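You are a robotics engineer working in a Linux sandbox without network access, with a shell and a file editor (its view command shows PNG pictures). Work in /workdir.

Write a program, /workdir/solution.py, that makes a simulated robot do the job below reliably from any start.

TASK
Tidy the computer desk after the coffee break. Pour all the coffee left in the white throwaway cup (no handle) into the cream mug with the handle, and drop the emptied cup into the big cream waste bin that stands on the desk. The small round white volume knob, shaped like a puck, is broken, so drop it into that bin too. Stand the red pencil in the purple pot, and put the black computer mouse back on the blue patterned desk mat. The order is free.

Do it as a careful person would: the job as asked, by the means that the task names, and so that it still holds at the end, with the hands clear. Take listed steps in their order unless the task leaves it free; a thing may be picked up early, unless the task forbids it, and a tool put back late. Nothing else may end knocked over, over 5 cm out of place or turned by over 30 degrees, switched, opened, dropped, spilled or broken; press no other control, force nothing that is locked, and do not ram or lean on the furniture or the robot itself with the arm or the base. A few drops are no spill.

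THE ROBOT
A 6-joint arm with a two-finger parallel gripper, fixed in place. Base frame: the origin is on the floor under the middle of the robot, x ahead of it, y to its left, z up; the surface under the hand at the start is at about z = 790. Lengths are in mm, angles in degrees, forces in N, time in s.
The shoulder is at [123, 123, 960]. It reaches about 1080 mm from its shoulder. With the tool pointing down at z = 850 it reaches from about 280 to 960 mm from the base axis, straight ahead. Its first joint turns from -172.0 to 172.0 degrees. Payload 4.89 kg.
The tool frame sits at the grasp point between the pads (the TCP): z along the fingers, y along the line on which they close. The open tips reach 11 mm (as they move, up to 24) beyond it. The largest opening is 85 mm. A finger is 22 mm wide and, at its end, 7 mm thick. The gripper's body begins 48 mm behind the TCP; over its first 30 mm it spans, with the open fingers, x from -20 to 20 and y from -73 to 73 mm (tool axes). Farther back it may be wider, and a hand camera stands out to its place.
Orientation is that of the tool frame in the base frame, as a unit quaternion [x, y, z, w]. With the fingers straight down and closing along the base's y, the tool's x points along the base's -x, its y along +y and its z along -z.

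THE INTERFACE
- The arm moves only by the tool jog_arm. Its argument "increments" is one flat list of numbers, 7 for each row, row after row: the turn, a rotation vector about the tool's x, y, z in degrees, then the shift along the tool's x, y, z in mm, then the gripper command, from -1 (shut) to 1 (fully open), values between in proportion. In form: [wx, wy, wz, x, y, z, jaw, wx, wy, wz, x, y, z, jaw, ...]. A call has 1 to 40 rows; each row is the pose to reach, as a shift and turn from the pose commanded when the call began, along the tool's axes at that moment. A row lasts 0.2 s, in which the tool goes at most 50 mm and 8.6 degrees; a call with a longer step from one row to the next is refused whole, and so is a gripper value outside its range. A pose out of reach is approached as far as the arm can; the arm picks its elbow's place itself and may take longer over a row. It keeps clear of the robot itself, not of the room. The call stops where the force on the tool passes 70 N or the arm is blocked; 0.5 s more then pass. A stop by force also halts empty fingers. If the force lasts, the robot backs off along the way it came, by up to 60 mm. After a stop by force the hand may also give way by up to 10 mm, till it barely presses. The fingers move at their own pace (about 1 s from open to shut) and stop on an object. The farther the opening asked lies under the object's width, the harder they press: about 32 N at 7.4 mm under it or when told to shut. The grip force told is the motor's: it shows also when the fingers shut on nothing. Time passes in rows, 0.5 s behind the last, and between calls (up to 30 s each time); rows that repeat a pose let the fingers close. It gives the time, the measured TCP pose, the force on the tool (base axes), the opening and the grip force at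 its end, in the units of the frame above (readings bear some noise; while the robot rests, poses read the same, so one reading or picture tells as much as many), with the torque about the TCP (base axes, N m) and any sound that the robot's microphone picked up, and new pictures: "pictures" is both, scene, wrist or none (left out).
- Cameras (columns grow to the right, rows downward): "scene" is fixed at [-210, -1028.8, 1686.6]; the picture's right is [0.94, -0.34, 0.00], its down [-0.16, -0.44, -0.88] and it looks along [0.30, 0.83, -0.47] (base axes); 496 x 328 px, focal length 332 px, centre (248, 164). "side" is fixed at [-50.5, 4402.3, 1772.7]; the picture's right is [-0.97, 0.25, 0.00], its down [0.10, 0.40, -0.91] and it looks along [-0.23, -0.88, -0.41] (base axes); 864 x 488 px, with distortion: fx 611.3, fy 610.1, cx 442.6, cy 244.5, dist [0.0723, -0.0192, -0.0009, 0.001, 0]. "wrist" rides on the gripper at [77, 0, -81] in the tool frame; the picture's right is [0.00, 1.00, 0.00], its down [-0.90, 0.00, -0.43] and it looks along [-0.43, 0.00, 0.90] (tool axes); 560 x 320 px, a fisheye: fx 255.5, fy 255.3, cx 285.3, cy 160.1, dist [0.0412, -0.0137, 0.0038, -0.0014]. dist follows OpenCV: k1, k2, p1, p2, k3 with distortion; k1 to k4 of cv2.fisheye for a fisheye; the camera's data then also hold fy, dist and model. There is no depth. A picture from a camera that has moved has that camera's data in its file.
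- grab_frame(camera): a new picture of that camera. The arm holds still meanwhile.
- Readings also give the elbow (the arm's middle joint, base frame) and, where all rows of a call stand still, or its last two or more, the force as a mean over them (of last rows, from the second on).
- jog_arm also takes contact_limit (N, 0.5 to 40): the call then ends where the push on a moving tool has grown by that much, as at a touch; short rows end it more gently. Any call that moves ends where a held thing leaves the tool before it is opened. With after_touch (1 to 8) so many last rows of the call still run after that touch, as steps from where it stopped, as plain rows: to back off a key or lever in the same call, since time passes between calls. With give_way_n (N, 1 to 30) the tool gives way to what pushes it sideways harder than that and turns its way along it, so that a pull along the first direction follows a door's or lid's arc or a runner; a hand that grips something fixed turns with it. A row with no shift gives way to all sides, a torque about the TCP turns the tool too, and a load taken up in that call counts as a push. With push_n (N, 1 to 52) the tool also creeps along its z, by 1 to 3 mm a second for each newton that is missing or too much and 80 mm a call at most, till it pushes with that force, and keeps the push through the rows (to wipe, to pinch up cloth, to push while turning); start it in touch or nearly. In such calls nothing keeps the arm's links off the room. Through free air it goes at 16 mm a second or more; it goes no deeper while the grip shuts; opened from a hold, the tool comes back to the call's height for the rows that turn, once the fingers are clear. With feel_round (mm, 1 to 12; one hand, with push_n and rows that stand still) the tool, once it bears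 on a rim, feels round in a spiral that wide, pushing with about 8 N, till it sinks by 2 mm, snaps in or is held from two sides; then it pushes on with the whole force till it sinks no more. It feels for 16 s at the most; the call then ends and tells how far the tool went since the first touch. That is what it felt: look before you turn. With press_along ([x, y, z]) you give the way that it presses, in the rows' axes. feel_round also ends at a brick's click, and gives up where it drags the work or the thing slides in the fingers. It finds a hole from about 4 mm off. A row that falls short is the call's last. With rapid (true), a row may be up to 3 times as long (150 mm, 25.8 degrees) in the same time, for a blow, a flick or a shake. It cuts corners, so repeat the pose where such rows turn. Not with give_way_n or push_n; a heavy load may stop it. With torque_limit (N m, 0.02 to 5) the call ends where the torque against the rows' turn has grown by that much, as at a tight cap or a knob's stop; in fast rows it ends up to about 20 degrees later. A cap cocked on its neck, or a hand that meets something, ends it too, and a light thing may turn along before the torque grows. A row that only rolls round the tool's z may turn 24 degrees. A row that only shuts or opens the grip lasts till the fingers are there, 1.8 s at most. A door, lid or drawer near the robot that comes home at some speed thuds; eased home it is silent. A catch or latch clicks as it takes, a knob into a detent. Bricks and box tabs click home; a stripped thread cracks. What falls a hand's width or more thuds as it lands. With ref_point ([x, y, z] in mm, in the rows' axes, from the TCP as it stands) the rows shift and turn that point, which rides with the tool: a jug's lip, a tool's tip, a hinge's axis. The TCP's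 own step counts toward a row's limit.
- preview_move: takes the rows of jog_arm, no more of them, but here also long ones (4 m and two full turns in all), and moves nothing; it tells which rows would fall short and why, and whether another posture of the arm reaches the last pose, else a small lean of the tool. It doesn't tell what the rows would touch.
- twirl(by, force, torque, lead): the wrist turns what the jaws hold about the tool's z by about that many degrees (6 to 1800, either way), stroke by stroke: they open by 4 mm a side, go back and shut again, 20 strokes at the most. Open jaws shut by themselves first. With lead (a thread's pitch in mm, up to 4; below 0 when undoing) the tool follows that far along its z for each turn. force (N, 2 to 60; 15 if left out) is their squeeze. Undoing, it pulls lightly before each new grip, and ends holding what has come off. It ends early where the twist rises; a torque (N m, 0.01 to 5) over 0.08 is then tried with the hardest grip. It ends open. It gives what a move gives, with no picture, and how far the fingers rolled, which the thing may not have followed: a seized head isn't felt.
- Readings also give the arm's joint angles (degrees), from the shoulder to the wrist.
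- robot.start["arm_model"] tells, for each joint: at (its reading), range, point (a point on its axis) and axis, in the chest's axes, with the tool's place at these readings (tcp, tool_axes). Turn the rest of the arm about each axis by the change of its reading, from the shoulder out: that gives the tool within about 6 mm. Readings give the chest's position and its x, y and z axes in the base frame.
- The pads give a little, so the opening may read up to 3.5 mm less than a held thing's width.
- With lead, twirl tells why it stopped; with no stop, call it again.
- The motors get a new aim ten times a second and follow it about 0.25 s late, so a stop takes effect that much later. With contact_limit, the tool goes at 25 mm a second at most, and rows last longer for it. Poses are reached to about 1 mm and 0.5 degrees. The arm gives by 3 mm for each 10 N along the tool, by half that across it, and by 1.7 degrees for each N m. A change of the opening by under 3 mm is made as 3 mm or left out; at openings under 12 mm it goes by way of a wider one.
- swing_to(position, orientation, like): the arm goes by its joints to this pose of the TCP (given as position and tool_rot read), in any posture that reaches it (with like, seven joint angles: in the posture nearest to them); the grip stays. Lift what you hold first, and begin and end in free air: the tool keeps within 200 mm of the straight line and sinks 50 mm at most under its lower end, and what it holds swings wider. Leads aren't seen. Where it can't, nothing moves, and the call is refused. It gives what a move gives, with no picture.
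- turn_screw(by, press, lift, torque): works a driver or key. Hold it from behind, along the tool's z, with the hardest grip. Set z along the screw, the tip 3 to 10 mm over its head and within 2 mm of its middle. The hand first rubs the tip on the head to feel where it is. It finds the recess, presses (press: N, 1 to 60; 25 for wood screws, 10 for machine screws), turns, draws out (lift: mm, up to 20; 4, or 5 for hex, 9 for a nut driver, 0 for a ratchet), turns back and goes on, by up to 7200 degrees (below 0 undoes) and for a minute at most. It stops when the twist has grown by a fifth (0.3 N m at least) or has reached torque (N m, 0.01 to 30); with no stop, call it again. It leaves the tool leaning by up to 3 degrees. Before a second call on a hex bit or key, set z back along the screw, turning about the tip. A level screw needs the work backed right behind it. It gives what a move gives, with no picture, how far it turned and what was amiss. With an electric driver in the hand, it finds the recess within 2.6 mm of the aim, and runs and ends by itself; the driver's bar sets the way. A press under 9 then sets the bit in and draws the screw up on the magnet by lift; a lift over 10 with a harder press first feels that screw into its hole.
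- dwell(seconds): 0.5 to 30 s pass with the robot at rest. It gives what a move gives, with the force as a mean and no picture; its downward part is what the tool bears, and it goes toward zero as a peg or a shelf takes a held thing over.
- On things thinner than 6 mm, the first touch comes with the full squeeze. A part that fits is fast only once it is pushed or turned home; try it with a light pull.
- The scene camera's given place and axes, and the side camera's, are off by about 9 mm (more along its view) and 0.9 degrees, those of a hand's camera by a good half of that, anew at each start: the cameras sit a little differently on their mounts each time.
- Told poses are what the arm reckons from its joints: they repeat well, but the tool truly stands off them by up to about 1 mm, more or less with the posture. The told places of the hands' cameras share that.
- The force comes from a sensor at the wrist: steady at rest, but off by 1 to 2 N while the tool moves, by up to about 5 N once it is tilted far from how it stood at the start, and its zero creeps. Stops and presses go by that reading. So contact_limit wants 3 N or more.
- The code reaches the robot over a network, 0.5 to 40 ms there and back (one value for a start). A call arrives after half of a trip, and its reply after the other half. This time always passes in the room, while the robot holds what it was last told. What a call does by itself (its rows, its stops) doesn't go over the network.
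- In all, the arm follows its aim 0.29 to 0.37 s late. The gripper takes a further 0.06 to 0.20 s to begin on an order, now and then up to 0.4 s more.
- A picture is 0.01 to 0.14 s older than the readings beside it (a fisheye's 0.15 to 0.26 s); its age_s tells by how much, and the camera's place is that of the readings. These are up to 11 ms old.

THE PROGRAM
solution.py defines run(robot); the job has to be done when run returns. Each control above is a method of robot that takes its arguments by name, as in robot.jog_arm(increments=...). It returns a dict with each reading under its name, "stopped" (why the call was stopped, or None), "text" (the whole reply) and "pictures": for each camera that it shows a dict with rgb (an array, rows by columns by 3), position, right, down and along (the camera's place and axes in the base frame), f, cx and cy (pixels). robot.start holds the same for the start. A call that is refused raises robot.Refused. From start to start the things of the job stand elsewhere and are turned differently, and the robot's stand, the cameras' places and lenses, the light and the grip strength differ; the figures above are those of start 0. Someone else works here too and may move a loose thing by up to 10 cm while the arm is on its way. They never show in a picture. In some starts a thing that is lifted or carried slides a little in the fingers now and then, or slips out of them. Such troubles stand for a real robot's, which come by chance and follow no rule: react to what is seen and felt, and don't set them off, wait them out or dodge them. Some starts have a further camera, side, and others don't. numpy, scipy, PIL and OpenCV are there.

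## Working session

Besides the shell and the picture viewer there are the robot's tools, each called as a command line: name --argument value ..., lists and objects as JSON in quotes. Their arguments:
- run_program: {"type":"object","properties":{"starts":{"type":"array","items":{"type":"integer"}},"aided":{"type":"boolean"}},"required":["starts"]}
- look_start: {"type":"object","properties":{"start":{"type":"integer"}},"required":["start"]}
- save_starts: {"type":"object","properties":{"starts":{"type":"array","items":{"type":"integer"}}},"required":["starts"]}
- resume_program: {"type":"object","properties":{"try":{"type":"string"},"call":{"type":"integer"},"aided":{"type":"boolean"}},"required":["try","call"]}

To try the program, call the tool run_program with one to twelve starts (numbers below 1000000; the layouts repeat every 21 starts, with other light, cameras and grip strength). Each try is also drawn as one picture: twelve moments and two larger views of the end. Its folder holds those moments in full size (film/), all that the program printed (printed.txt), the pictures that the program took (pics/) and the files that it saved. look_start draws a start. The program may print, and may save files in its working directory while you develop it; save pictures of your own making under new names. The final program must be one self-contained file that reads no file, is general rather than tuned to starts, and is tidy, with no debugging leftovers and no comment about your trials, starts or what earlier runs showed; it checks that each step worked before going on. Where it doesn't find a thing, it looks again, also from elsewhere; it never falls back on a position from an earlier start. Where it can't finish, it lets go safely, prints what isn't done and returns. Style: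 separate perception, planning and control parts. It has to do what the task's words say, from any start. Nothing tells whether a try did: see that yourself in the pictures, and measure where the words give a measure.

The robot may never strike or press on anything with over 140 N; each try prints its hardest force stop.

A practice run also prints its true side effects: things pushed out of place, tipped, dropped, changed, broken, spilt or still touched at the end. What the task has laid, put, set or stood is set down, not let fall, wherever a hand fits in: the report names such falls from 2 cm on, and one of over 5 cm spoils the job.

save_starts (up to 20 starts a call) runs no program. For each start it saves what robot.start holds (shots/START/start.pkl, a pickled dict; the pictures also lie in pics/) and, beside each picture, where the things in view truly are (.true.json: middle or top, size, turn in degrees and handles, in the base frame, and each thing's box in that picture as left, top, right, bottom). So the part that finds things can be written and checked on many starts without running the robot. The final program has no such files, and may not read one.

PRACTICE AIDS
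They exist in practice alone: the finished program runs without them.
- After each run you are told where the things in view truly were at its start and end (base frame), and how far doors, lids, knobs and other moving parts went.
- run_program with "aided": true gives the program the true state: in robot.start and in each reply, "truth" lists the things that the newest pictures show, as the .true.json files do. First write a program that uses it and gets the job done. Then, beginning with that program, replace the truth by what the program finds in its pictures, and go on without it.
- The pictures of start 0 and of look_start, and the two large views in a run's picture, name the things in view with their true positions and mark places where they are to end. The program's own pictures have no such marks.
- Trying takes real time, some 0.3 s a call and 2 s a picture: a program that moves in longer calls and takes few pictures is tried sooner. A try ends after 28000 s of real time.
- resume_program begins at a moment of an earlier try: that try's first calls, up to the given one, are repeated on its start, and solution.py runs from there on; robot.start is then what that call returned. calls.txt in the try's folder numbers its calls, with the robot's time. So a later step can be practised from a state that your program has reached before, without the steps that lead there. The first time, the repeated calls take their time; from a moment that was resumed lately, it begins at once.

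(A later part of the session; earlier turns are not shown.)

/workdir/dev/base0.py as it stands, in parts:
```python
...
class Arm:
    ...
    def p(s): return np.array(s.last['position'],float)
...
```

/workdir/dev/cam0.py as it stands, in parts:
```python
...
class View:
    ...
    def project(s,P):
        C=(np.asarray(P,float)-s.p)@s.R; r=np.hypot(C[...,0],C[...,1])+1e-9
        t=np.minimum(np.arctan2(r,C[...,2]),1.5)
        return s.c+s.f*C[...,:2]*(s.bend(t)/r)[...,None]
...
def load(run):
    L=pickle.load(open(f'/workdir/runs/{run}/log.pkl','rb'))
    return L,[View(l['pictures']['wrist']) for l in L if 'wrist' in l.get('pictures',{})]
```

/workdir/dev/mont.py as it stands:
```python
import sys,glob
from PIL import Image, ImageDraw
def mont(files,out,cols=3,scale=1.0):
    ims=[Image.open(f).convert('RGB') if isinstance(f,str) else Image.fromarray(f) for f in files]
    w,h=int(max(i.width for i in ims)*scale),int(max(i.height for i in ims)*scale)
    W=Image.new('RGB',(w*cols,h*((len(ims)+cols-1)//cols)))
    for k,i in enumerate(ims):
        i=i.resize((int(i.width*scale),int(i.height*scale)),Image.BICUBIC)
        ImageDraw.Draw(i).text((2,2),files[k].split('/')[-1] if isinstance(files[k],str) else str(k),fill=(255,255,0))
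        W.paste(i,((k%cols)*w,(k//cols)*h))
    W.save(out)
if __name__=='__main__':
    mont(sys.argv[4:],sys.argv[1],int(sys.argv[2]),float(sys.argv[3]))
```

run_program --starts '[2]' --aided true

```text
start 2: the program ran to its end; ended at 179 s after 68 calls; force stops 0; side effects: none; picture: runs/011_start2/film.png
truly, at the start (base frame, mm): mixing cup middle [480.0, 210.0, 833.0], turned -180.0 degrees; mug middle [540.0, 32.0, 840.0], turned -90.0 degrees; volume knob middle [560.0, 530.0, 807.0], turned -180.0 degrees; pencil middle [450.0, 430.0, 797.0], turned -90.0 degrees; printed pot top [570.0, 350.0, 797.0], turned -180.0 degrees; fan test stand middle [-960.0, 3494.0, 893.0], turned 0.0 degrees; computer mouse middle [650.0, -310.0, 808.0], turned -100.0 degrees; desk mat middle [545.0, 180.0, 791.0], turned -180.0 degrees
truly, at the end (base frame, mm): mixing cup middle [470.0, -374.0, 834.0], turned 163.0 degrees; mug middle [540.0, 32.0, 840.0], turned -90.0 degrees; volume knob middle [470.0, -373.0, 819.0], turned 159.0 degrees; pencil middle [556.0, 336.0, 881.0], turned 46.0 degrees; printed pot top [570.0, 350.0, 797.0], turned 180.0 degrees; fan test stand middle [-960.0, 3494.0, 893.0], turned 0.0 degrees; computer mouse middle [541.0, -180.0, 811.0], turned -90.0 degrees; desk mat middle [545.0, 180.0, 791.0], turned -180.0 degrees; monitor middle [874.0, 30.0, 1062.0], turned -90.0 degrees; wrist rest middle [445.0, 0.0, 799.0], turned -180.0 degrees; keyboard middle [675.0, 80.0, 808.0], turned -90.0 degrees; printed pot middle [570.0, 350.0, 853.0], turned 180.0 degrees; memory stick middle [793.0, 232.0, 819.0], turned -90.0 degrees
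truly, parts that move: computer power switch turns from 0 (shut) to 44 (open) degrees: -0 at the start, -0 to -0 on the way, -0 at the end; drive dock copy button slides from 0 (shut) to 4 (open) mm: -0 at the start, -0 to -0 on the way, -0 at the end
2.4]
up 149.7 [536.5, 294.1, 1102.6] w 30.0 g 0.2  []
via 154.5 [501.2, -0.5, 1100.5] w 85.2 g 0.1  []
m look 157.5 [649.5, -310.4, 1071.3] w 85.2 g 0.0  []
m pre 159.5 [650.2, -310.7, 881.5] w 85.2 g 0.1  []
STOP stopped in row 10: the arm was blocked (forearm on something outside); the commanded pose is now the measured one
m at 163.2 [653.4, -311.6, 822.4] w 85.2 g 0.0 stopped in row 10: the arm was blocked (forearm on something outside); the commanded pose is now the measured one ['the forearm leant on something, up to 74 N', 'hardest press of base, trunk or arm so far', 'stops so far', 'stopped in row 10']
   [m at] mixing cup [ 471. -379.  835.] yaw 166.0 tilt 1  rel [168.1 -97.5 -14.1]
   [m at] volume knob [ 470. -378.  820.] yaw 159.0 tilt 89  rel [169.5 -96.5   0.9]
   [m at] cream waste bin [ 461. -374.  909.] yaw 89.0 tilt 1  rel [177.7 -95.  -88.3]
grip 165.0 [654.2, -312.0, 823.0] w 66.0 g 35.2  ['the forearm leant on something, up to 21 N', 'hardest press of base, trunk or arm so far', 'stops so far']
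   [grip] mixing cup [ 470. -374.  834.] yaw 163.0 tilt 0  rel [171.  -92.1 -13.1]
   [grip] volume knob [ 469. -373.  819.] yaw 158.0 tilt 90  rel [172.4 -91.1   1.9]
   [grip] cream waste bin [ 459. -369.  908.] yaw 85.0 tilt 0  rel [181.4 -89.6 -87.3]
lift 166.6 [649.0, -309.5, 848.8] w 66.0 g 35.6  ['the forearm leant on something, up to 21 N', 'hardest press of base, trunk or arm so far', 'stops so far']
   [lift] computer mouse [ 645. -309.  835.] yaw -100.0 tilt 0  rel [ 4.2 -0.1 13.7]
m carry 168.6 [545.8, -179.8, 854.2] w 66.0 g 35.4  ['hardest press of base, trunk or arm so far', 'stops so far']
   [m carry] computer mouse [ 542. -180.  840.] yaw -91.0 tilt 1  rel [ 3.8 -0.2 14.2]
STOP stopped in row 17: the force on the tool changed by as much as was asked; the commanded pose now lies on the row's line, as far along as the tool got
m down 172.5 [544.9, -179.8, 826.0] w 66.0 g 34.8 stopped in row 17: the force on the tool changed by as much as was asked; the commanded pose now lies on the row's line, as far along as the tool got ['hardest press of base, trunk or arm so far', 'stops so far', 'stopped in row 17']
open 173.7 [544.9, -179.8, 826.0] w 85.2 g 0.0  ['hardest press of base, trunk or arm so far', 'stops so far']
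up 175.5 [545.3, -180.4, 963.8] w 85.2 g 0.1  ['hardest press of base, trunk or arm so far', 'stops so far']
end 178.5 [521.2, 99.8, 1151.1] w 85.2 g 0.1  ['hardest press of base, trunk or arm so far', 'stops so far']
```

```bash
cd /workdir; ls runs runs/*start1 2>/dev/null | head -30
```

```text
runs:
003_start0
004_start0
005_start0
006_start0
007_start0
008_start0
009_start20
010_start1
011_start2

runs/010_start1:
pics
printed.txt
solution.py
```

```bash
cd /workdir; ls -la --time-style=full-iso runs/010_start1 runs/010_start1/pics | cut -c30- | tail -22; cut -c1-200 runs/010_start1/printed.txt | tail -30; ls -la --time-style=full-iso runs/011_start2 | cut -c30-; ls -la --time-style=full-iso runs/011_start2/pics | head -5| cut -c30-
```

```text
74 1970-01-01 00:00:00.000000000 +0000 014_wrist.json
10 1970-01-01 00:00:00.000000000 +0000 014_wrist.png
77 1970-01-01 00:00:00.000000000 +0000 015_wrist.json
86 1970-01-01 00:00:00.000000000 +0000 015_wrist.png
77 1970-01-01 00:00:00.000000000 +0000 016_wrist.json
14 1970-01-01 00:00:00.000000000 +0000 016_wrist.png
74 1970-01-01 00:00:00.000000000 +0000 018_wrist.json
53 1970-01-01 00:00:00.000000000 +0000 018_wrist.png
73 1970-01-01 00:00:00.000000000 +0000 019_wrist.json
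38 1970-01-01 00:00:00.000000000 +0000 019_wrist.png
75 1970-01-01 00:00:00.000000000 +0000 021_wrist.json
16 1970-01-01 00:00:00.000000000 +0000 021_wrist.png
75 1970-01-01 00:00:00.000000000 +0000 022_wrist.json
56 1970-01-01 00:00:00.000000000 +0000 022_wrist.png
76 1970-01-01 00:00:00.000000000 +0000 024_wrist.json
49 1970-01-01 00:00:00.000000000 +0000 024_wrist.png
75 1970-01-01 00:00:00.000000000 +0000 025_wrist.json
12 1970-01-01 00:00:00.000000000 +0000 025_wrist.png
74 1970-01-01 00:00:00.000000000 +0000 027_wrist.json
39 1970-01-01 00:00:00.000000000 +0000 027_wrist.png
74 1970-01-01 00:00:00.000000000 +0000 031_wrist.json
61 1970-01-01 00:00:00.000000000 +0000 031_wrist.png
s3 11.8 [519.5, 99.9, 1150.5] w 85.1 g 0.0  []
s4 14.8 [519.1, 399.9, 1149.5] w 85.1 g 0.1  []
s5 18.8 [520.7, 330.0, 1149.6] w 85.1 g 0.1  []
cup look 26.1 [562.8, 264.3, 993.3] w 85.1 g 0.1  []
cup pre 28.1 [563.1, 262.6, 873.4] w 85.1 g 0.1  []
cup at 30.0 [578.9, 212.7, 845.0] w 85.1 g 0.1  []
grip 32.2 [579.0, 213.0, 845.3] w 61.9 g 20.1  []
lift 34.2 [579.0, 212.6, 874.4] w 61.9 g 20.0  []
lift2 36.7 [579.1, 212.4, 955.2] w 61.9 g 19.5  []
carry 40.0 [625.4, 99.0, 954.6] w 61.9 g 19.9  []
   [carry] mixing cup [627.  96. 942.] yaw 180.0 tilt 0  rel [-9.5 -0.5  8.9]
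tilt 36 45.0 [621.6, 107.9, 930.4] w 61.9 g 20.3  []
   [tilt 36] mixing cup [620. 112. 919.] yaw -177.0 tilt 37  rel [-8.9  0.3  8.4]
tilt 80 50.7 [625.7, 94.7, 933.5] w 61.9 g 19.1  []
   [tilt 80] mixing cup [622. 105. 928.] yaw -165.0 tilt 80  rel [-8.7  0.3  8.6]
tilt 114 55.5 [632.8, 72.0, 943.3] w 61.9 g 19.1  []
   [tilt 114] mixing cup [629.  84. 946.] yaw -154.0 tilt 114  rel [-9.9 -0.1  8.3]
back 60.0 [622.2, 107.4, 933.6] w 61.9 g 18.9  []
   [back] mixing cup [621. 110. 922.] yaw -178.0 tilt 30  rel [-8.6  0.3  8.3]
up 61.5 [622.1, 106.9, 999.7] w 61.9 g 18.4  []
tobin 65.3 [672.3, -317.4, 1129.9] w 61.9 g 19.2  []
   [tobin] mixing cup [ 672. -314. 1118.] yaw 164.0 tilt 32  rel [-8.9  0.3  8.6]
over 67.4 [672.6, -516.4, 1118.9] w 61.9 g 18.7  []
   [over] mixing cup [ 673. -513. 1107.] yaw 164.0 tilt 32  rel [-8.9 -0.4  8.6]
in 69.2 [672.9, -517.6, 1019.7] w 61.9 g 18.8  []
open 70.5 [672.9, -517.6, 1019.7] w 85.1 g 0.1  ['heard']
   [open] mixing cup [ 676. -528.  834.] yaw 169.0 tilt 0  rel [-82.9  -2.9 166.5]
out 72.4 [672.9, -516.2, 1149.9] w 85.1 g 0.1  []
solution.py:56: RuntimeWarning: invalid value encountered in arccos
  c=(x*x+h*h-L2**2-L3**2)/(2*L2*L3); t4=np.arccos(c)

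 4096 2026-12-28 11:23:51.255621716 +0000 .
 4096 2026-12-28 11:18:00.119637485 +0000 ..
 1248 1970-01-01 00:00:00.000000000 +0000 calls.txt
 4096 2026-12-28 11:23:51.223621717 +0000 film
51491 1970-01-01 00:00:00.000000000 +0000 film.png
61245 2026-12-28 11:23:25.987622850 +0000 log.pkl
 4096 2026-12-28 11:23:25.917187916 +0000 pics
 7479 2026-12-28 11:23:25.935622853 +0000 printed.txt
 8839 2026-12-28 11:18:00.131291728 +0000 solution.py

96 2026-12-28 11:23:25.917187916 +0000 .
96 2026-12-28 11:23:51.255621716 +0000 ..
96 1970-01-01 00:00:00.000000000 +0000 000_scene.json
41 1970-01-01 00:00:00.000000000 +0000 000_scene.png
```

```bash
cd /workdir; cut -c1-150 runs/011_start2/printed.txt | head -90
```

```text
s1 3.7 [519.8, -379.9, 1199.9] w 85.2 g 0.0  []
s2 7.5 [520.2, -250.1, 1200.1] w 85.2 g 0.2  []
s3 10.5 [520.4, 100.4, 1149.3] w 85.2 g 0.0  []
s4 13.3 [520.7, 400.2, 1151.3] w 85.2 g 0.1  []
s5 17.2 [520.2, 328.9, 1149.6] w 85.2 g 0.0  []
cup look 24.4 [463.1, 263.5, 993.3] w 85.2 g 0.1  []
cup pre 26.3 [462.8, 262.6, 873.3] w 85.2 g 0.1  []
cup at 28.1 [478.9, 213.7, 845.1] w 85.2 g 0.0  []
grip 30.1 [478.7, 213.9, 845.3] w 61.6 g 15.2  []
lift 31.9 [479.2, 212.8, 875.2] w 61.6 g 15.1  []
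lift2 34.3 [478.9, 212.5, 955.1] w 61.6 g 15.5  []
carry 37.5 [522.9, 99.0, 954.2] w 60.8 g 11.4  []
   [carry] mixing cup [524.  95. 942.] yaw 176.0 tilt 1  rel [-8.8  0.2  9.4]
tilt 36 42.3 [520.9, 108.3, 930.6] w 60.8 g 11.7  []
   [tilt 36] mixing cup [520. 112. 918.] yaw -179.0 tilt 37  rel [-8.9 -0.3  9.7]
tilt 80 47.9 [524.9, 95.2, 934.5] w 60.8 g 12.0  []
   [tilt 80] mixing cup [522. 106. 928.] yaw -164.0 tilt 81  rel [-8.6 -0.6  9.7]
tilt 114 52.5 [533.0, 71.5, 945.5] w 60.8 g 11.3  []
   [tilt 114] mixing cup [530.  84. 946.] yaw -152.0 tilt 115  rel [-8.3 -1.   9.8]
back 56.9 [520.8, 108.1, 933.8] w 60.8 g 11.5  []
   [back] mixing cup [520. 110. 921.] yaw 180.0 tilt 31  rel [-8.5  0.2  9.8]
up 58.3 [520.5, 107.9, 1000.0] w 60.8 g 10.8  []
tobin 61.2 [450.8, -180.4, 1130.6] w 60.8 g 11.6  []
   [tobin] mixing cup [ 451. -178. 1118.] yaw 162.0 tilt 33  rel [-8.4 -0.2  9.7]
over 63.4 [450.4, -381.6, 1121.2] w 60.8 g 11.0  []
   [over] mixing cup [ 451. -380. 1108.] yaw 162.0 tilt 33  rel [-8.  -0.6 10.6]
in 65.0 [451.2, -380.5, 1019.8] w 60.8 g 11.0  []
open 66.2 [451.2, -380.5, 1019.9] w 85.2 g 0.0  ['heard']
   [open] mixing cup [ 468. -379.  834.] yaw 151.0 tilt 0  rel [-94.7 -16.8 160. ]
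out 68.0 [451.0, -380.4, 1149.9] w 85.2 g 0.1  []
lookbin 70.4 [450.7, -440.8, 1180.3] w 85.2 g 0.1  []
back 73.2 [449.5, -131.8, 1180.1] w 85.2 g 0.0  []
knob look 80.5 [558.9, 529.7, 986.1] w 65.2 g 0.1  []
knob pre 82.1 [560.9, 529.9, 876.0] w 65.2 g 0.0  []
   [knob pre] volume knob [630. 511. 807.] yaw -179.0 tilt 0  rel [-71.2   5.9  69.2]
knob pre 83.5 [630.0, 511.0, 875.7] w 65.2 g 0.1  []
   [knob pre] volume knob [636. 509. 807.] yaw -179.0 tilt 0  rel [-6.1  0.4 68.7]
knob pre 84.7 [635.7, 508.9, 875.9] w 65.2 g 0.0  []
knob at 88.1 [636.2, 509.0, 816.1] w 65.2 g 0.1  []
grip 90.1 [636.1, 509.0, 816.3] w 42.0 g 34.9  []
lift 91.9 [637.8, 510.3, 855.7] w 42.0 g 34.9  []
up 93.7 [637.4, 510.1, 999.8] w 42.0 g 35.3  []
tobin 100.0 [453.3, -180.8, 1130.4] w 41.6 g 34.5  []
   [tobin] volume knob [ 454. -180. 1122.] yaw -73.0 tilt 0  rel [-0.8 -0.7  8.4]
over 102.2 [450.2, -381.4, 1120.5] w 41.6 g 34.3  []
   [over] volume knob [ 451. -381. 1111.] yaw -73.0 tilt 0  rel [-0.4 -0.8  9.5]
in 103.8 [450.6, -380.5, 1019.8] w 41.6 g 34.6  []
open 105.2 [450.6, -380.5, 1019.8] w 85.2 g 0.1  ['heard']
   [open] mixing cup [ 462. -385.  834.] yaw 166.0 tilt 0  rel [  4.  -11.4 185.8]
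   [open] volume knob [ 461. -383.  819.] yaw 163.0 tilt 90  rel [  2.  -10.4 200.8]
out 107.0 [451.3, -381.3, 1149.8] w 85.2 g 0.1  []
lookbin 108.6 [450.6, -440.8, 1179.4] w 85.2 g 0.1  []
back 111.4 [450.6, -131.4, 1181.8] w 85.2 g 0.1  []
pen look 118.8 [450.1, 494.8, 966.0] w 24.4 g 0.1  []
pen pre 120.5 [450.5, 495.3, 857.5] w 24.4 g 0.1  []
pen 6 122.2 [449.9, 496.2, 822.2] w 24.4 g 0.1  []
STOP stopped in row 8: the force on the tool changed by as much as was asked; the commanded pose now lies on the row's line, as far along as the tool 
pen touch 124.4 [450.7, 495.4, 817.2] w 24.4 g 0.1 stopped in row 8: the force on the tool changed by as much as was asked; the commanded pose now lie
touch at [0.7        0.08559707 0.34660849] [0.7, 0.8, 0.0]
ease 125.6 [450.0, 495.0, 817.3] w 24.4 g 0.1  []
[ 0.         -0.31440293  0.44660849] [0.5, 0.9, -0.1]
grip 127.2 [449.9, 495.3, 817.5] w 7.6 g 34.9  []
lift 129.0 [449.6, 495.0, 846.8] w 7.6 g 35.9  []
lift2 131.1 [449.7, 495.3, 1016.9] w 7.6 g 35.9  []
turn 135.3 [559.0, 331.8, 1110.9] w 7.6 g 36.2  []
   [turn] pencil [ 570.  350. 1046.] yaw 16.0 tilt 90  rel [25.7 -0.6 63.3]
above 136.5 [560.1, 331.7, 1076.6] w 7.6 g 35.7  []
ins 141.9 [559.0, 333.0, 966.2] w 7.6 g 35.7  []
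   [ins] pencil [570. 351. 901.] yaw -14.0 tilt 90  rel [25.9 -0.8 63.4]
STOP stopped in row 15: the force on the tool changed by as much as was asked; the commanded pose now lies on the row's line, as far along as the tool
floor 145.5 [560.0, 332.4, 948.6] w 7.6 g 36.2 stopped in row 15: the force on the tool changed by as much as was asked; the commanded pose now lies o
touch [570.0626459  350.64838613 797.34627422]
open 146.7 [560.0, 332.3, 948.6] w 30.0 g 0.1  []
   [open] pencil [564. 352. 883.] yaw -14.0 tilt 91  rel [27.7  6.1 62.5]
away 148.1 [536.6, 293.9, 1002.2] w 30.0 g 0.0  []
   [away] pencil [556. 336. 881.] yaw 46.0 tilt 103  rel [ 42.8   3.8 122.4]
up 149.7 [536.5, 294.1, 1102.6] w 30.0 g 0.2  []
via 154.5 [501.2, -0.5, 1100.5] w 85.2 g 0.1  []
m look 157.5 [649.5, -310.4, 1071.3] w 85.2 g 0.0  []
m pre 159.5 [650.2, -310.7, 881.5] w 85.2 g 0.1  []
STOP stopped in row 10: the arm was blocked (forearm on something outside); the commanded pose is now the measured one
m at 163.2 [653.4, -311.6, 822.4] w 85.2 g 0.0 stopped in row 10: the arm was blocked (forearm on something outside); the commanded pose is now the me
   [m at] mixing cup [ 471. -379.  835.] yaw 166.0 tilt 1  rel [168.1 -97.5 -14.1]
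   [m at] volume knob [ 470. -378.  820.] yaw 159.0 tilt 89  rel [169.5 -96.5   0.9]
   [m at] cream waste bin [ 461. -374.  909.] yaw 89.0 tilt 1  rel [177.7 -95.  -88.3]
grip 165.0 [654.2, -312.0, 823.0] w 66.0 g 35.2  ['the forearm leant on something, up to 21 N', 'hardest press of base, trunk or arm so far', 'stops s
   [grip] mixing cup [ 470. -374.  834.] yaw 163.0 tilt 0  rel [171.  -92.1 -13.1]
   [grip] volume knob [ 469. -373.  819.] yaw 158.0 tilt 90  rel [172.4 -91.1   1.9]
   [grip] cream waste bin [ 459. -369.  908.] yaw 85.0 tilt 0  rel [181.4 -89.6 -87.3]
lift 166.6 [649.0, -309.5, 848.8] w 66.0 g 35.6  ['the forearm leant on something, up to 21 N', 'hardest press of base, trunk or arm so far', 'stops s
```

```bash
cd /workdir
cat > dev/t.py <<'E'
import sys,time,json,glob; sys.path.insert(0,'dev')
from cam0 import *
from mont import mont
np.set_printoptions(linewidth=200,suppress=True,precision=2)
for s in range(0,40):
    st=pickle.load(open(f'shots/{s}/start.pkl','rb')); v=View(st['pictures']['wrist'])
    T={t['name']:t for t in json.load(open(f'shots/{s}/pics/000_wrist.true.json'))['things']}
    g=cv2.GaussianBlur(v.rgb.astype(np.float32),(0,0),1)
    def at(P):
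        uv=np.round(v.project(np.array(P,float))).astype(int).reshape(-1,2); uv=uv[(uv[:,0]>=0)&(uv[:,0]<560)&(uv[:,1]>=0)&(uv[:,1]<320)]
        return np.median(g[uv[:,1],uv[:,0]],0).round().astype(int) if len(uv) else None
    m=np.array(T['desk mat']['centre']); 
    def wall(c,r,z):
        d=v.p[:2]-c[:2]; d/=np.linalg.norm(d); return [c[0]+r*d[0],c[1]+r*d[1],z]
    pot=np.array(T['printed pot']['top']); cup=np.array(T['mixing cup']['centre']); mug=np.array(T['mug']['centre'])+[0,19,0]; mo=np.array(T['computer mouse']['centre']); kn=np.array(T['volume knob']['centre'])
    print(s,'carpet',at([[400+i*30,200+j*30,0] for i in range(-5,5) for j in range(10)]),'desk',at([[m[0]+i*20,m[1]-440,790] for i in range(-6,6)]),'mouse',at(mo+[0,0,10]),'pot',at(wall(pot,30,840)),'cup',at(wall(cup,31,825)),'mug',at(wall(mug,39,830)),'knob',at(kn+[0,0,14]),'pen',at(T['pencil']['centre']))
E
python3 dev/t.py
```

```text
0 carpet [135 130 137] desk [52 45 42] mouse [53 51 50] pot [ 50  40 117] cup [101 101 111] mug [152 141 132] knob [224 219 225] pen [136  69 101]
1 carpet [135 128 119] desk [55 46 39] mouse [43 41 38] pot [ 62  48 126] cup [196 188 181] mug [248 239 205] knob [229 221 210] pen [158  69  87]
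2 carpet [132 128 127] desk [54 48 43] mouse [44 43 42] pot [ 48  43 115] cup [89 90 99] mug [161 155 140] knob [216 216 215] pen [106  71 114]
3 carpet [173 170 167] desk [62 57 52] mouse [54 53 51] pot [ 63  53 144] cup [127 130 142] mug [198 190 173] knob [217 216 235] pen [157  94 126]
4 carpet [129 125 126] desk [50 45 43] mouse [45 45 45] pot [ 62  50 142] cup [201 205 215] mug [252 248 228] knob [217 213 217] pen [82 55 99]
5 carpet [144 137 132] desk [48 42 43] mouse [59 56 54] pot [100  68 183] cup [241 238 240] mug [227 212 182] knob [189 184 181] pen [146  57  78]
6 carpet [174 161 157] desk [69 57 51] mouse [56 52 49] pot [ 61  51 140] cup [130 124 139] mug [243 224 203] knob [255 252 250] pen [136  92 132]
7 carpet [126 117 119] desk [41 32 30] mouse [49 43 42] pot [ 90  60 174] cup [252 241 239] mug [252 233 211] knob [213 199 204] pen [114  55  95]
8 carpet [123 122 121] desk [54 48 44] mouse [44 42 41] pot [31 25 80] cup [73 75 91] mug [102  99  96] knob [59 59 80] pen [ 73  91 145]
9 carpet [130 137 145] desk [57 53 53] mouse [70 74 74] pot [ 75  63 182] cup [189 201 215] mug [233 241 236] knob [223 234 241] pen [121  66 113]
10 carpet [ 94 101 144] desk [53 44 39] mouse [61 57 51] pot [ 64  52 135] cup [135 131 137] mug [202 194 182] knob [223 219 229] pen [174  83 110]
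11 carpet [112 110 111] desk [51 44 41] mouse [42 41 43] pot [ 47  35 103] cup [110 111 121] mug [137 129 118] knob [183 178 194] pen [ 82  67 119]
12 carpet [122 114 115] desk [ 58  69 104] mouse [52 50 49] pot [114  77 205] cup [186 179 196] mug [219 202 180] knob [242 231 232] pen [ 88  65 123]
13 carpet [106 103  96] desk [41 40 36] mouse [43 41 36] pot [37 31 86] cup [122 120 119] mug [186 175 145] knob [165 162 154] pen [112  48  64]
14 carpet [115 111 106] desk [52 44 39] mouse [44 42 40] pot [ 61  46 126] cup [218 215 211] mug [219 206 175] knob [197 192 186] pen [134  57  74]
15 carpet [135 127 124] desk [46 39 33] mouse [41 38 35] pot [35 29 87] cup [84 85 95] mug [171 159 143] knob [234 224 224] pen [ 74  76 132]
16 carpet [137 137 131] desk [59 53 45] mouse [38 37 34] pot [35 36 92] cup [72 71 94] mug [110 111 114] knob [186 186 188] pen [ 78  87 147]
17 carpet [133 137 144] desk [49 46 44] mouse [41 42 43] pot [ 40  34 107] cup [ 85  92 106] mug [149 152 147] knob [218 227 236] pen [103  74 112]
18 carpet [132 129 120] desk [72 65 58] mouse [82 80 71] pot [ 61  55 134] cup [170 168 171] mug [246 244 216] knob [242 243 237] pen [134  81 118]
19 carpet [142 145 148] desk [50 52 64] mouse [68 70 69] pot [101  75 211] cup [253 255 255] mug [254 253 233] knob [227 234 241] pen [130  73 124]
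20 carpet [ 79  88 123] desk [54 46 42] mouse [60 59 54] pot [ 47  37 103] cup [101  98 107] mug [191 175 159] knob [235 223 214] pen [165 101 114]
21 carpet [106 105 101] desk [44 39 36] mouse [49 49 45] pot [ 48  38 110] cup [114 117 124] mug [169 161 141] knob [123 123 148] pen [118  58  78]
22 carpet [118 111 108] desk [50 54 67] mouse [49 45 46] pot [ 80  56 154] cup [213 207 206] mug [215 203 179] knob [213 207 203] pen [100  54  92]
23 carpet [120 119 157] desk [56 48 41] mouse [48 45 43] pot [ 47  35 101] cup [129 125 126] mug [137 126 113] knob [197 187 201] pen [ 80  73 125]
24 carpet [149 140 131] desk [58 50 45] mouse [52 49 46] pot [143  93 232] cup [251 249 248] mug [250 247 236] knob [247 240 235] pen [165  70  88]
25 carpet [175 162 145] desk [69 57 48] mouse [60 55 49] pot [ 75  56 147] cup [153 144 140] mug [195 174 145] knob [253 253 247] pen [147  84 131]
26 carpet [95 94 93] desk [46 45 52] mouse [57 55 54] pot [ 91  64 177] cup [244 248 250] mug [215 202 176] knob [200 199 201] pen [116  54  82]
27 carpet [126 128 129] desk [62 57 55] mouse [59 60 60] pot [ 62  50 146] cup [159 162 173] mug [255 255 252] knob [239 243 250] pen [138  65  98]
28 carpet [104 138 172] desk [73 64 57] mouse [73 71 64] pot [ 70  56 150] cup [158 160 162] mug [252 242 210] knob [254 254 255] pen [144  76 107]
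29 carpet [117 115 121] desk [65 58 56] mouse [58 57 58] pot [ 54  45 134] cup [121 120 134] mug [195 186 176] knob [222 221 233] pen [112  60 100]
30 carpet [118 116 116] desk [50 44 40] mouse [62 61 55] pot [ 74  52 150] cup [248 247 244] mug [255 254 240] knob [152 150 149] pen [ 55  61 120]
31 carpet [ 86  93 119] desk [42 33 29] mouse [50 45 41] pot [ 47  45 107] cup [111 104 113] mug [200 182 165] knob [180 172 187] pen [133  78 100]
32 carpet [105 101  91] desk [42 37 30] mouse [32 30 27] pot [38 33 85] cup [127 121 114] mug [195 188 154] knob [171 167 154] pen [92 45 62]
33 carpet [130 125 117] desk [65 56 48] mouse [48 44 41] pot [ 74  57 142] cup [251 248 243] mug [255 255 250] knob [230 223 217] pen [142  63  81]
34 carpet [137 138 138] desk [49 46 44] mouse [51 52 50] pot [ 47  42 119] cup [ 96 100 106] mug [154 151 140] knob [221 225 225] pen [139  88 124]
35 carpet [109 106 101] desk [58 50 45] mouse [36 34 31] pot [ 95  66 178] cup [247 249 251] mug [248 250 245] knob [209 206 201] pen [64 55 92]
36 carpet [159 155 147] desk [60 53 52] mouse [56 53 51] pot [ 59  49 127] cup [161 157 161] mug [253 249 228] knob [231 228 224] pen [ 96  66 105]
37 carpet [133 134 151] desk [58 51 49] mouse [46 46 48] pot [ 45  37 116] cup [ 95 100 119] mug [117 113 115] knob [213 214 223] pen [129  77 111]
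38 carpet [130 124 123] desk [56 47 41] mouse [43 40 38] pot [39 30 91] cup [85 86 94] mug [180 165 144] knob [210 202 196] pen [119  67  87]
39 carpet [151 158 165] desk [49 47 47] mouse [51 54 55] pot [ 52  46 140] cup [105 116 135] mug [142 147 146] knob [234 241 247] pen [154  82 123]
```

```bash
cd /workdir; f=($(ls runs/011_start2/pics/*wrist.png)); echo ${#f[@]}; python3 dev/mont.py view/a.png 4 0.75 ${f[@]:1:5} ${f[@]:16:6} ${f[@]:31:17}
```

```text
52
```

View /workdir/view/a.png

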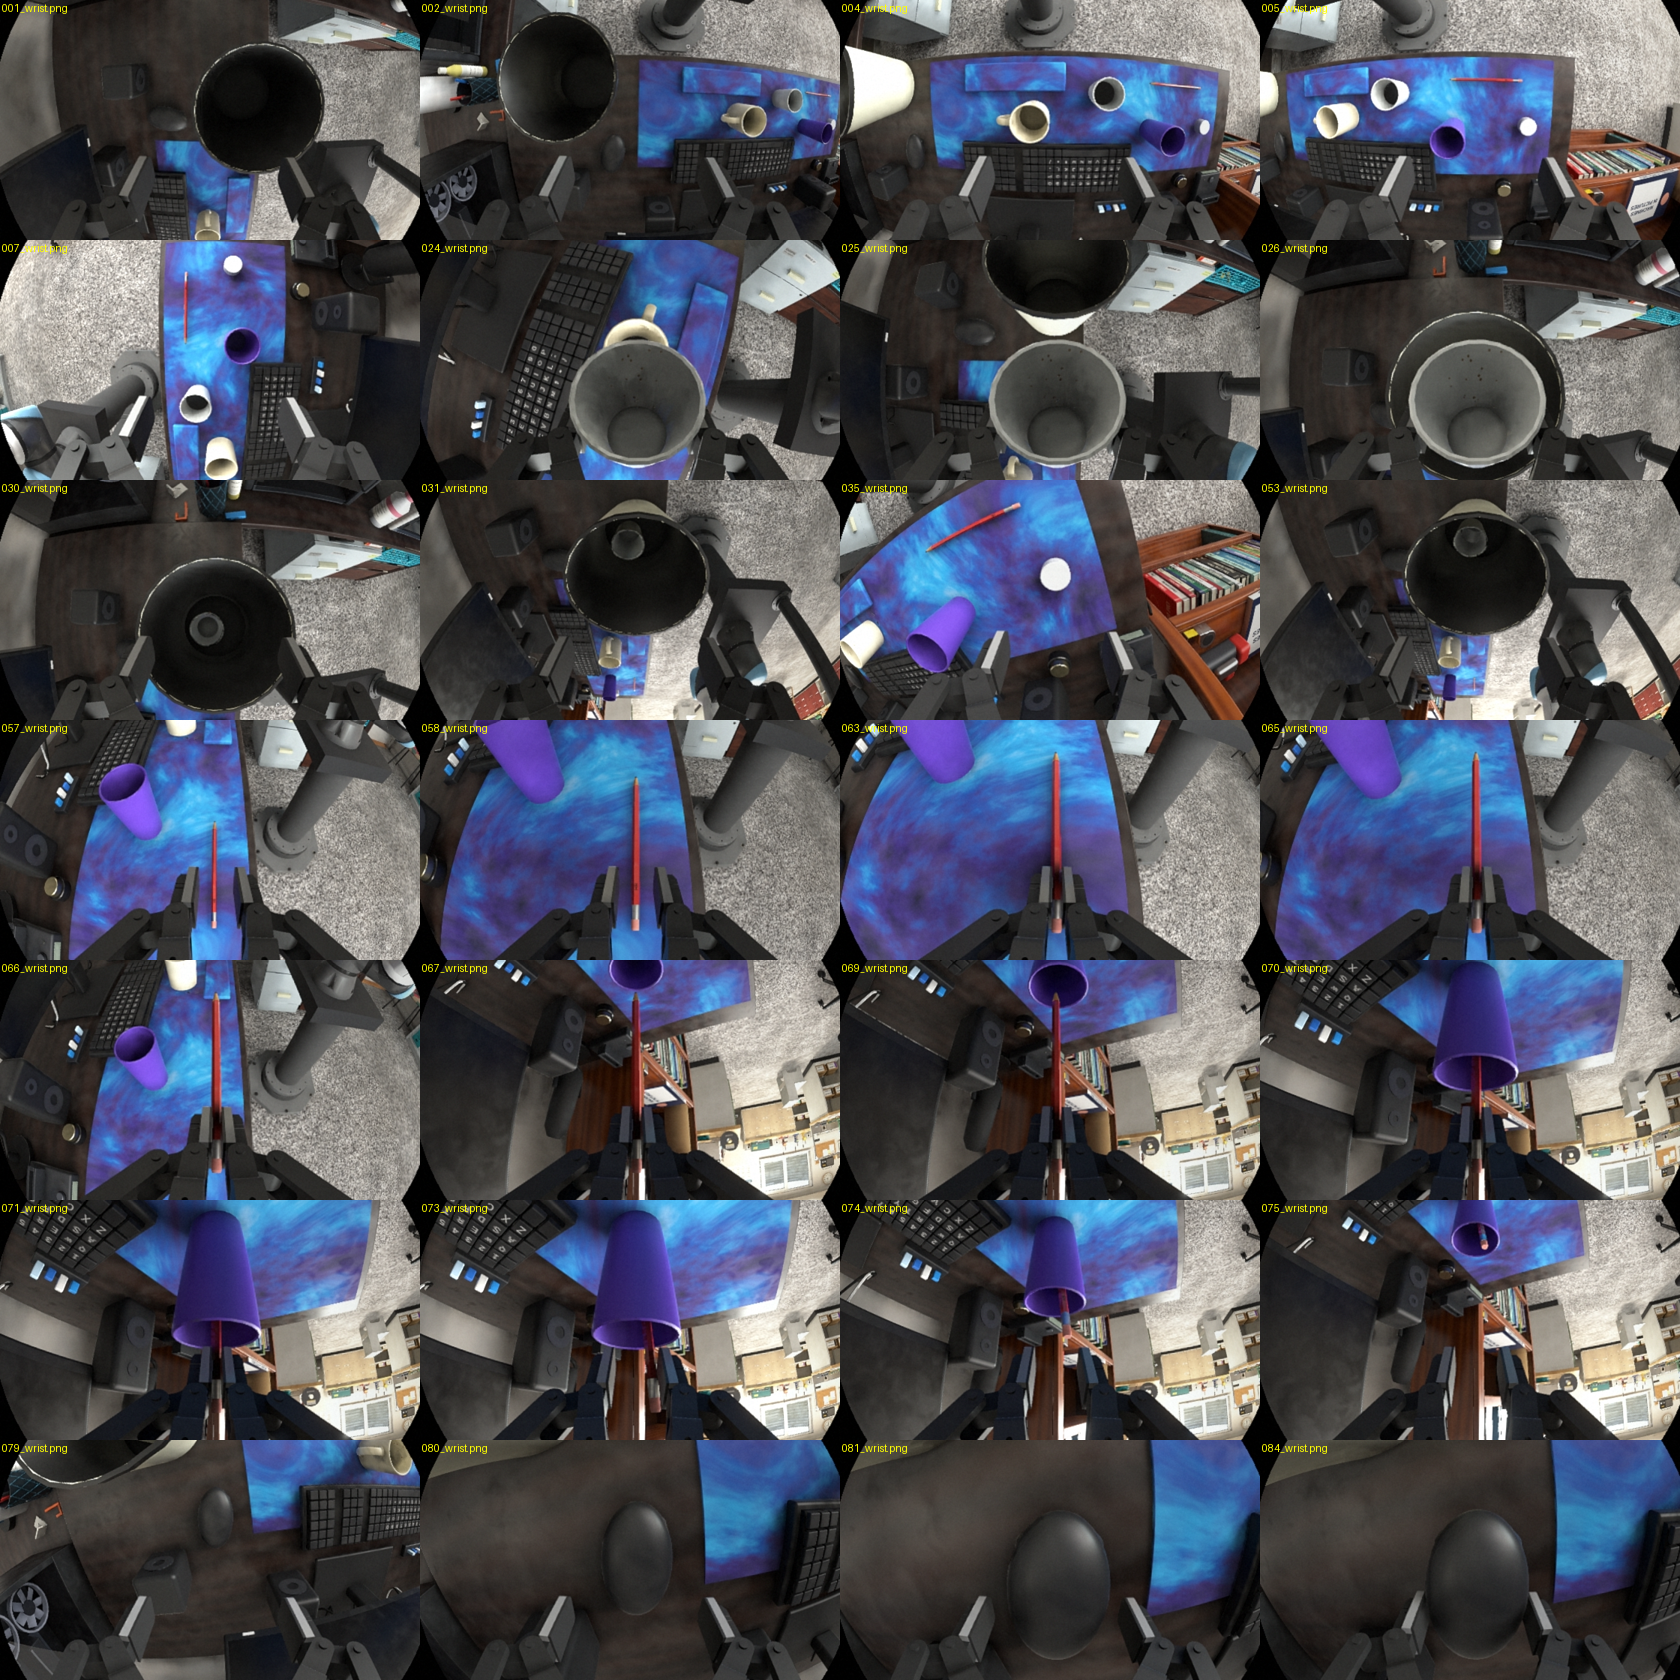

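```bash
cd /workdir; mkdir -p parts; cat > parts/00_head.py <<'E'
"""Tidy the computer desk after the coffee break.

The knob goes into the bin, the coffee into the mug and the emptied cup into the bin, the pencil
into the pot and the mouse onto the mat. Everything is found with the wrist camera.

Parts: geometry (poses, shapes, the arm), perception (pictures to poses), planning (poses to
paths), control (paths to robot calls) and the job itself. Lengths are in mm, angles in degrees,
poses are 4 x 4 matrices in the base frame.
"""
from dataclasses import dataclass, field, replace
from functools import cached_property
from itertools import product

import cv2
import numpy as np
from scipy import ndimage
from scipy.optimize import least_squares
from scipy.spatial.transform import Rotation, Slerp


class Trouble(Exception):
    """An attempt went wrong; it may be worth another."""


class Dropped(Trouble):
    """The thing in the hand is gone."""

E
cat > parts/10_geometry.py <<'E'

# --------------------------------------------------------------------------------------------------
# Geometry
# --------------------------------------------------------------------------------------------------

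X, Y, UP = np.eye(3)


def unit(v):
    return v / (np.linalg.norm(v, axis=-1, keepdims=True) + 1e-12)


def heading(angle):
    return np.array([np.cos(np.radians(angle)), np.sin(np.radians(angle)), 0.0])


def bearing(v):
    return np.degrees(np.arctan2(v[1], v[0]))


def wrap(angle, period=360.0):
    return (angle + period / 2) % period - period / 2


def turn(axis, angle):
    return Rotation.from_rotvec(np.radians(angle) * np.asarray(axis, float)).as_matrix()


def pose(place=(0, 0, 0), axes=np.eye(3)):
    result = np.eye(4)
    result[:3, :3], result[:3, 3] = axes, place
    return result


def shifted(start, by):
    return pose(start[:3, 3] + by, start[:3, :3])


def apply(frame, points):
    return np.asarray(points, float) @ frame[:3, :3].T + frame[:3, 3]


def gap(a, b):
    """The distance and the angle between two poses."""
    cosine = (np.trace(a[:3, :3].T @ b[:3, :3]) - 1) / 2
    return np.linalg.norm(a[:3, 3] - b[:3, 3]), np.degrees(np.arccos(np.clip(cosine, -1, 1)))


def ring(radius, height, count):
    angles = np.linspace(0, 2 * np.pi, count, endpoint=False)
    return np.c_[radius * np.cos(angles), radius * np.sin(angles), np.full(count, float(height))]


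@dataclass(frozen=True)
class Cone:
    """A round body about its z axis, with the origin in the middle of its foot."""
    foot: float
    top: float
    height: float

    def radius(self, level):
        return self.foot + (self.top - self.foot) * level / self.height

    @cached_property
    def hull(self):
        return np.r_[ring(self.foot, 0, 48), ring(self.top, self.height, 48)]

    @cached_property
    def balls(self):
        if self.top < 10:
            return np.array([[0, 0, z, self.top] for z in np.linspace(0, self.height, 16)])
        rings = [ring(self.radius(z) - 4, z, 12) for z in np.linspace(4, self.height - 4, 5)]
        return np.c_[np.vstack(rings), np.full(60, 4.0)]

    def distance(self, points):
        """From points to the wall; the top counts as open."""
        offset = np.stack([np.hypot(points[..., 0], points[..., 1]) - self.foot, points[..., 2]], -1)
        wall = np.array([self.top - self.foot, self.height])
        along = np.clip(offset @ wall / (wall @ wall), 0, 1)
        return np.linalg.norm(offset - along[..., None] * wall, axis=-1)


@dataclass(frozen=True)
class Dome:
    """A flattened egg that is long along x, with the origin in the middle of its underside."""
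    length: float
    width: float
    height: float
    waist: float

    @cached_property
    def hull(self):
        levels = [(0.8, 0.0)] + [(np.cos(a), self.waist + (self.height - self.waist) * np.sin(a))
                                 for a in np.radians([0, 15, 30, 45, 60, 75, 88])]
        points = np.vstack([ring(size, z, 48) for size, z in levels])
        return points * [self.length / 2, self.width / 2, 1]

    @cached_property
    def balls(self):
        radius = self.height / 2
        spots = ring(1, radius, 12) * [self.length / 2 - radius, self.width / 2 - radius, 1]
        return np.c_[spots, np.full(12, radius)]

    def distance(self, points):
        offsets = points[..., None, :] - self.balls[:, :3]
        return (np.linalg.norm(offsets, axis=-1) - self.balls[:, 3]).min(-1)


@dataclass(frozen=True)
class Block:
    """A box with the origin in the middle of its underside."""
    length: float
    width: float
    height: float

    def distance(self, points):
        half = np.array([self.length, self.width, self.height]) / 2
        outside = np.abs(points - half * UP) - half
        return np.linalg.norm(np.maximum(outside, 0), axis=-1) + np.minimum(outside.max(-1), 0)


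@dataclass(frozen=True, eq=False)
class Thing:
    name: str
    shape: object
    pose: np.ndarray

    @property
    def foot(self):
        return self.pose[:3, 3]

    @property
    def axis(self):
        return self.pose[:3, 2]

    @property
    def middle(self):
        return self.foot + self.axis * self.shape.height / 2

    @property
    def top(self):
        return self.foot + self.axis * self.shape.height

    @property
    def upright(self):
        return self.axis[2] > 0.9

    def moved(self, by):
        return replace(self, pose=by @ self.pose)

    def local(self, points):
        return (points - self.foot) @ self.pose[:3, :3]

    def distance(self, points):
        return self.shape.distance(self.local(points))


SHAPES = {
    "knob": Cone(21, 21, 28),
    "cup": Cone(29, 35, 80),
    "mug": Cone(39, 39, 95),
    "pot": Cone(28.5, 32.5, 118),
    "bin": Cone(76, 100, 235),
    "pencil": Cone(4, 4, 172),
    "mouse": Dome(116, 66, 37, 12),
}
HANDLE = Block(40, 16, 88)
MAT = Block(300, 840, 3)
POT_FLOOR = 4.0


@dataclass
class Desk:
    """What is known of the desk. The mat's x axis points away from the robot."""
    mat: Thing
    things: dict = field(default_factory=dict)

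    def level(self, place):
        """The height of the surface at a place."""
        on_mat = (np.abs(self.mat.local(np.r_[place[:2], 0])[:2]) < [MAT.length / 2, MAT.width / 2]).all()
        return self.mat.foot[2] + MAT.height * on_mat

    def at(self, ahead, left, up=0.0):
        """A point given from the middle of the mat."""
        return apply(self.mat.pose, [ahead, left, up])


# The hand. Its camera sits on the tool's +x side.

FULL_OPENING = 85.0
FINGER_WIDTH = 22.0
CAMERA_PLACE = np.array([77.0, 0.0, -81.0])
CAMERA_LEAN = 25.4


def hand_axes(facing, lean=0.0, bank=0.0):
    """Tool axes: fingers down with the camera towards `facing`, then swung that way by `lean`
    and sideways by `bank`."""
    return turn(UP, facing) @ turn(X, bank) @ turn(Y, -lean) @ np.diag([1.0, -1.0, -1.0])


def fingertip(opening):
    """How far the tips reach beyond the TCP."""
    return 11 + 13 * (1 - (min(opening, FULL_OPENING) / FULL_OPENING) ** 2.6)


def finger_balls(opening):
    tip, half = fingertip(opening), opening / 2
    return np.array([[x, side * (half + 4), tip - back, 5.0]
                     for side in (-1, 1) for x in (-6, 6) for back in (5, 15, 25, 35)])


def hand_balls(opening):
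    tip, half = fingertip(opening), opening / 2
    balls = [[0, 0, z, 41.0] for z in (-112, -140, -170, -205, -242, -265)]
    balls += [[83, 0, -93, 22.0], [56, 0, -104, 17.0]]
    for side in (-1, 1):
        balls += [[x, side * (half + 14), tip - 48, 13.0] for x in (-7, 7)]
        balls += [[0, side * 51, -68, 22.0], [0, side * 48, -90, 22.0], [0, side * 18, -69, 21.0]]
    return np.array(balls)


class Kinematics:
    """The six-joint arm in its elbow-up posture, sized from the robot's own description."""

    def __init__(self, start):
        model = start["arm_model"]
        used = [k for k, (low, high) in enumerate(model["range"]) if high > low]
        self.limits = np.array(model["range"])[used]
        base, shoulder, elbow, wrist, wrist_2, wrist_3 = np.array(model["point"])[used]
        across = np.array(model["axis"][used[1]])
        self.base = base + start["chest position"]
        self.shoulder_offset = (shoulder - base) @ across
        self.wrist_offset = (wrist_2 - base) @ across
        self.upper_arm = np.linalg.norm(np.cross(elbow - shoulder, across))
        self.forearm = np.linalg.norm(np.cross(wrist - elbow, across))
        self.wrist_link = np.linalg.norm(np.cross(wrist_3 - wrist_2, model["axis"][used[5]]))
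        self.tool_length = (model["tcp"] - wrist_2) @ model["axis"][used[5]]

    @staticmethod
    def _plane(swivel):
        zero = np.zeros_like(swivel)
        return (np.stack([np.cos(swivel), np.sin(swivel), zero], -1),
                np.stack([-np.sin(swivel), np.cos(swivel), zero], -1))

    def joints(self, poses):
        """Joint angles for N poses; NaN where a pose is out of reach."""
        x, z = poses[:, :3, 0], poses[:, :3, 2]
        centre = poses[:, :3, 3] - self.tool_length * z - self.base
        with np.errstate(invalid="ignore"):
            swivel = np.arctan2(centre[:, 1], centre[:, 0])
            swivel -= np.arcsin(self.wrist_offset / np.hypot(centre[:, 0], centre[:, 1]))
            out, across = self._plane(swivel)
            link = unit(np.cross(z, across))
            wrist = centre - self.wrist_link * link
            reach, rise = (wrist * out).sum(1), wrist[:, 2]
            a, b = self.upper_arm, self.forearm
            elbow = np.arccos((reach ** 2 + rise ** 2 - a * a - b * b) / (2 * a * b))
            side = np.arccos((z * across).sum(1))
        shoulder = np.arctan2(reach, rise) - np.arctan2(b * np.sin(elbow), a + b * np.cos(elbow))
        bend = shoulder + elbow - np.arctan2(-link[:, 2], (link * out).sum(1))
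        roll = np.arctan2((np.cross(x, link) * z).sum(1), -(link * x).sum(1))
        angles = np.degrees(np.stack([swivel, shoulder, elbow, bend, side, roll], 1))
        middle = self.limits.mean(1)
        return middle + wrap(angles - middle)

    def _chain(self, angles):
        swivel, shoulder, elbow, bend = np.radians(angles[:, :4]).T
        out, across = self._plane(swivel)

        def pointing(from_vertical):
            return np.sin(from_vertical)[:, None] * out + np.cos(from_vertical)[:, None] * UP

        elbow_place = self.base + self.upper_arm * pointing(shoulder)
        wrist_place = elbow_place + self.forearm * pointing(shoulder + elbow)
        return across, elbow_place, wrist_place, pointing(shoulder + elbow - bend + np.pi / 2)

    def poses(self, angles):
        across, _, wrist, link = self._chain(angles)
        side, roll = np.radians(angles[:, 4:5]), np.radians(angles[:, 5:6])
        z = np.sin(side) * np.cross(across, link) + np.cos(side) * across
        x = -link * np.cos(roll) + np.cross(link, z) * np.sin(roll)
        place = wrist + self.wrist_offset * across + self.wrist_link * link + self.tool_length * z
        result = np.tile(np.eye(4), (len(angles), 1, 1))
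        result[:, :3] = np.stack([x, np.cross(z, x), z, place], -1)
        return result

    def link_balls(self, angles):
        """Balls round the long links and round the wrist: two pairs of centres and radii."""
        across, elbow, wrist, link = self._chain(angles)
        aside = self.shoulder_offset * across
        links = [(self.base + aside + share * (elbow - self.base), 58) for share in np.linspace(0, 1, 7)]
        links += [(elbow, 62)] + [(elbow + share * (wrist - elbow), 45) for share in np.linspace(0.15, 1, 11)]
        wrists = [(wrist + step * across, 45) for step in (-25, 35, 80)]
        wrists += [(wrist + self.wrist_offset * across + step * link, 44) for step in (-25, 15, 55)]
        return [(np.stack([centre for centre, _ in group], 1), np.array([radius for _, radius in group], float))
                for group in (links, wrists)]

E
cat > dev/t.py <<'E'
import pickle
exec(open('parts/00_head.py').read()); exec(open('parts/10_geometry.py').read())
L=pickle.load(open('runs/011_start2/log.pkl','rb'))
K=Kinematics(L[0]); print(vars(K))
T=np.array([pose(l['position'],Rotation.from_quat(l['tool_rot']).as_matrix()) for l in L])
q=K.joints(T); print(np.abs(q-np.delete([l['joint angles'] for l in L],2,1)).max(0), np.abs(K.poses(q)-T).max())
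print(hand_axes(180).round(2), hand_axes(-70,62).round(2))
i=[k for k,l in enumerate(L) if l['stopped'] and 'forearm' in l['stopped']][0]
b=Thing('bin',SHAPES['bin'],pose([461,-374,790]))
for c,r in K.link_balls(q[i:i+1]): print((b.distance(c)-r).round(0))
for s in range(0,40,5):
    st=pickle.load(open(f'shots/{s}/start.pkl','rb')); k=Kinematics(st); print(k.base,[round(getattr(k,a),1) for a in('shoulder_offset','wrist_offset','upper_arm','forearm','wrist_link','tool_length')])
E
python3 dev/t.py
```

```text
{'limits': array([[-170.,  170.],
       [ -95.,  112.],
       [   2.,  164.],
       [ -66.,  273.],
       [-170.,  170.],
       [-175.,  175.]]), 'base': array([6.01e+01, 2.00e-01, 9.60e+02]), 'shoulder_offset': np.float64(137.97865000000002), 'wrist_offset': np.float64(134.03629999999998), 'upper_arm': np.float64(424.9454279822547), 'forearm': np.float64(391.97631387025245), 'wrist_link': np.float64(99.99595229354736), 'tool_length': np.float64(241.96173999999996)}
[0.1310803  0.09247846 0.17648965 0.25923447 0.15765113 0.28338729] 1.944044925039634e-10
[[-1.  0.  0.]
 [ 0.  1.  0.]
 [ 0.  0. -1.]] [[ 0.16 -0.94  0.3 ]
 [-0.44 -0.34 -0.83]
 [ 0.88  0.   -0.47]]
[[420. 377. 342. 317. 304. 304. 317. 286. 247. 215. 185. 155. 126.  99.
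   76.  56.  44.  37.  28.]]
[[50.  2. -4. 37. 37. 45.]]
[ 60.    0.  960.2] [np.float64(138.0), np.float64(134.0), np.float64(425.0), np.float64(392.0), np.float64(100.0), np.float64(242.0)]
[ 5.990e+01 -1.000e-01  9.601e+02] [np.float64(138.0), np.float64(134.0), np.float64(425.0), np.float64(392.0), np.float64(100.0), np.float64(242.1)]
[6.01e+01 2.00e-01 9.60e+02] [np.float64(138.0), np.float64(134.0), np.float64(425.0), np.float64(392.0), np.float64(99.9), np.float64(242.0)]
[ 60.2   0.  960. ] [np.float64(138.0), np.float64(134.0), np.float64(425.0), np.float64(392.0), np.float64(100.0), np.float64(242.0)]
[ 6.010e+01 -1.000e-01  9.599e+02] [np.float64(138.0), np.float64(134.0), np.float64(425.0), np.float64(392.0), np.float64(100.1), np.float64(242.0)]
[ 6.02e+01 -1.00e-01  9.60e+02] [np.float64(138.0), np.float64(134.0), np.float64(425.0), np.float64(392.0), np.float64(100.0), np.float64(242.0)]
[ 5.990e+01 -1.000e-01  9.601e+02] [np.float64(138.0), np.float64(134.0), np.float64(425.0), np.float64(392.0), np.float64(100.0), np.float64(242.0)]
[ 59.9   0.  959.7] [np.float64(137.9), np.float64(134.0), np.float64(424.9), np.float64(392.0), np.float64(100.0), np.float64(242.0)]
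```

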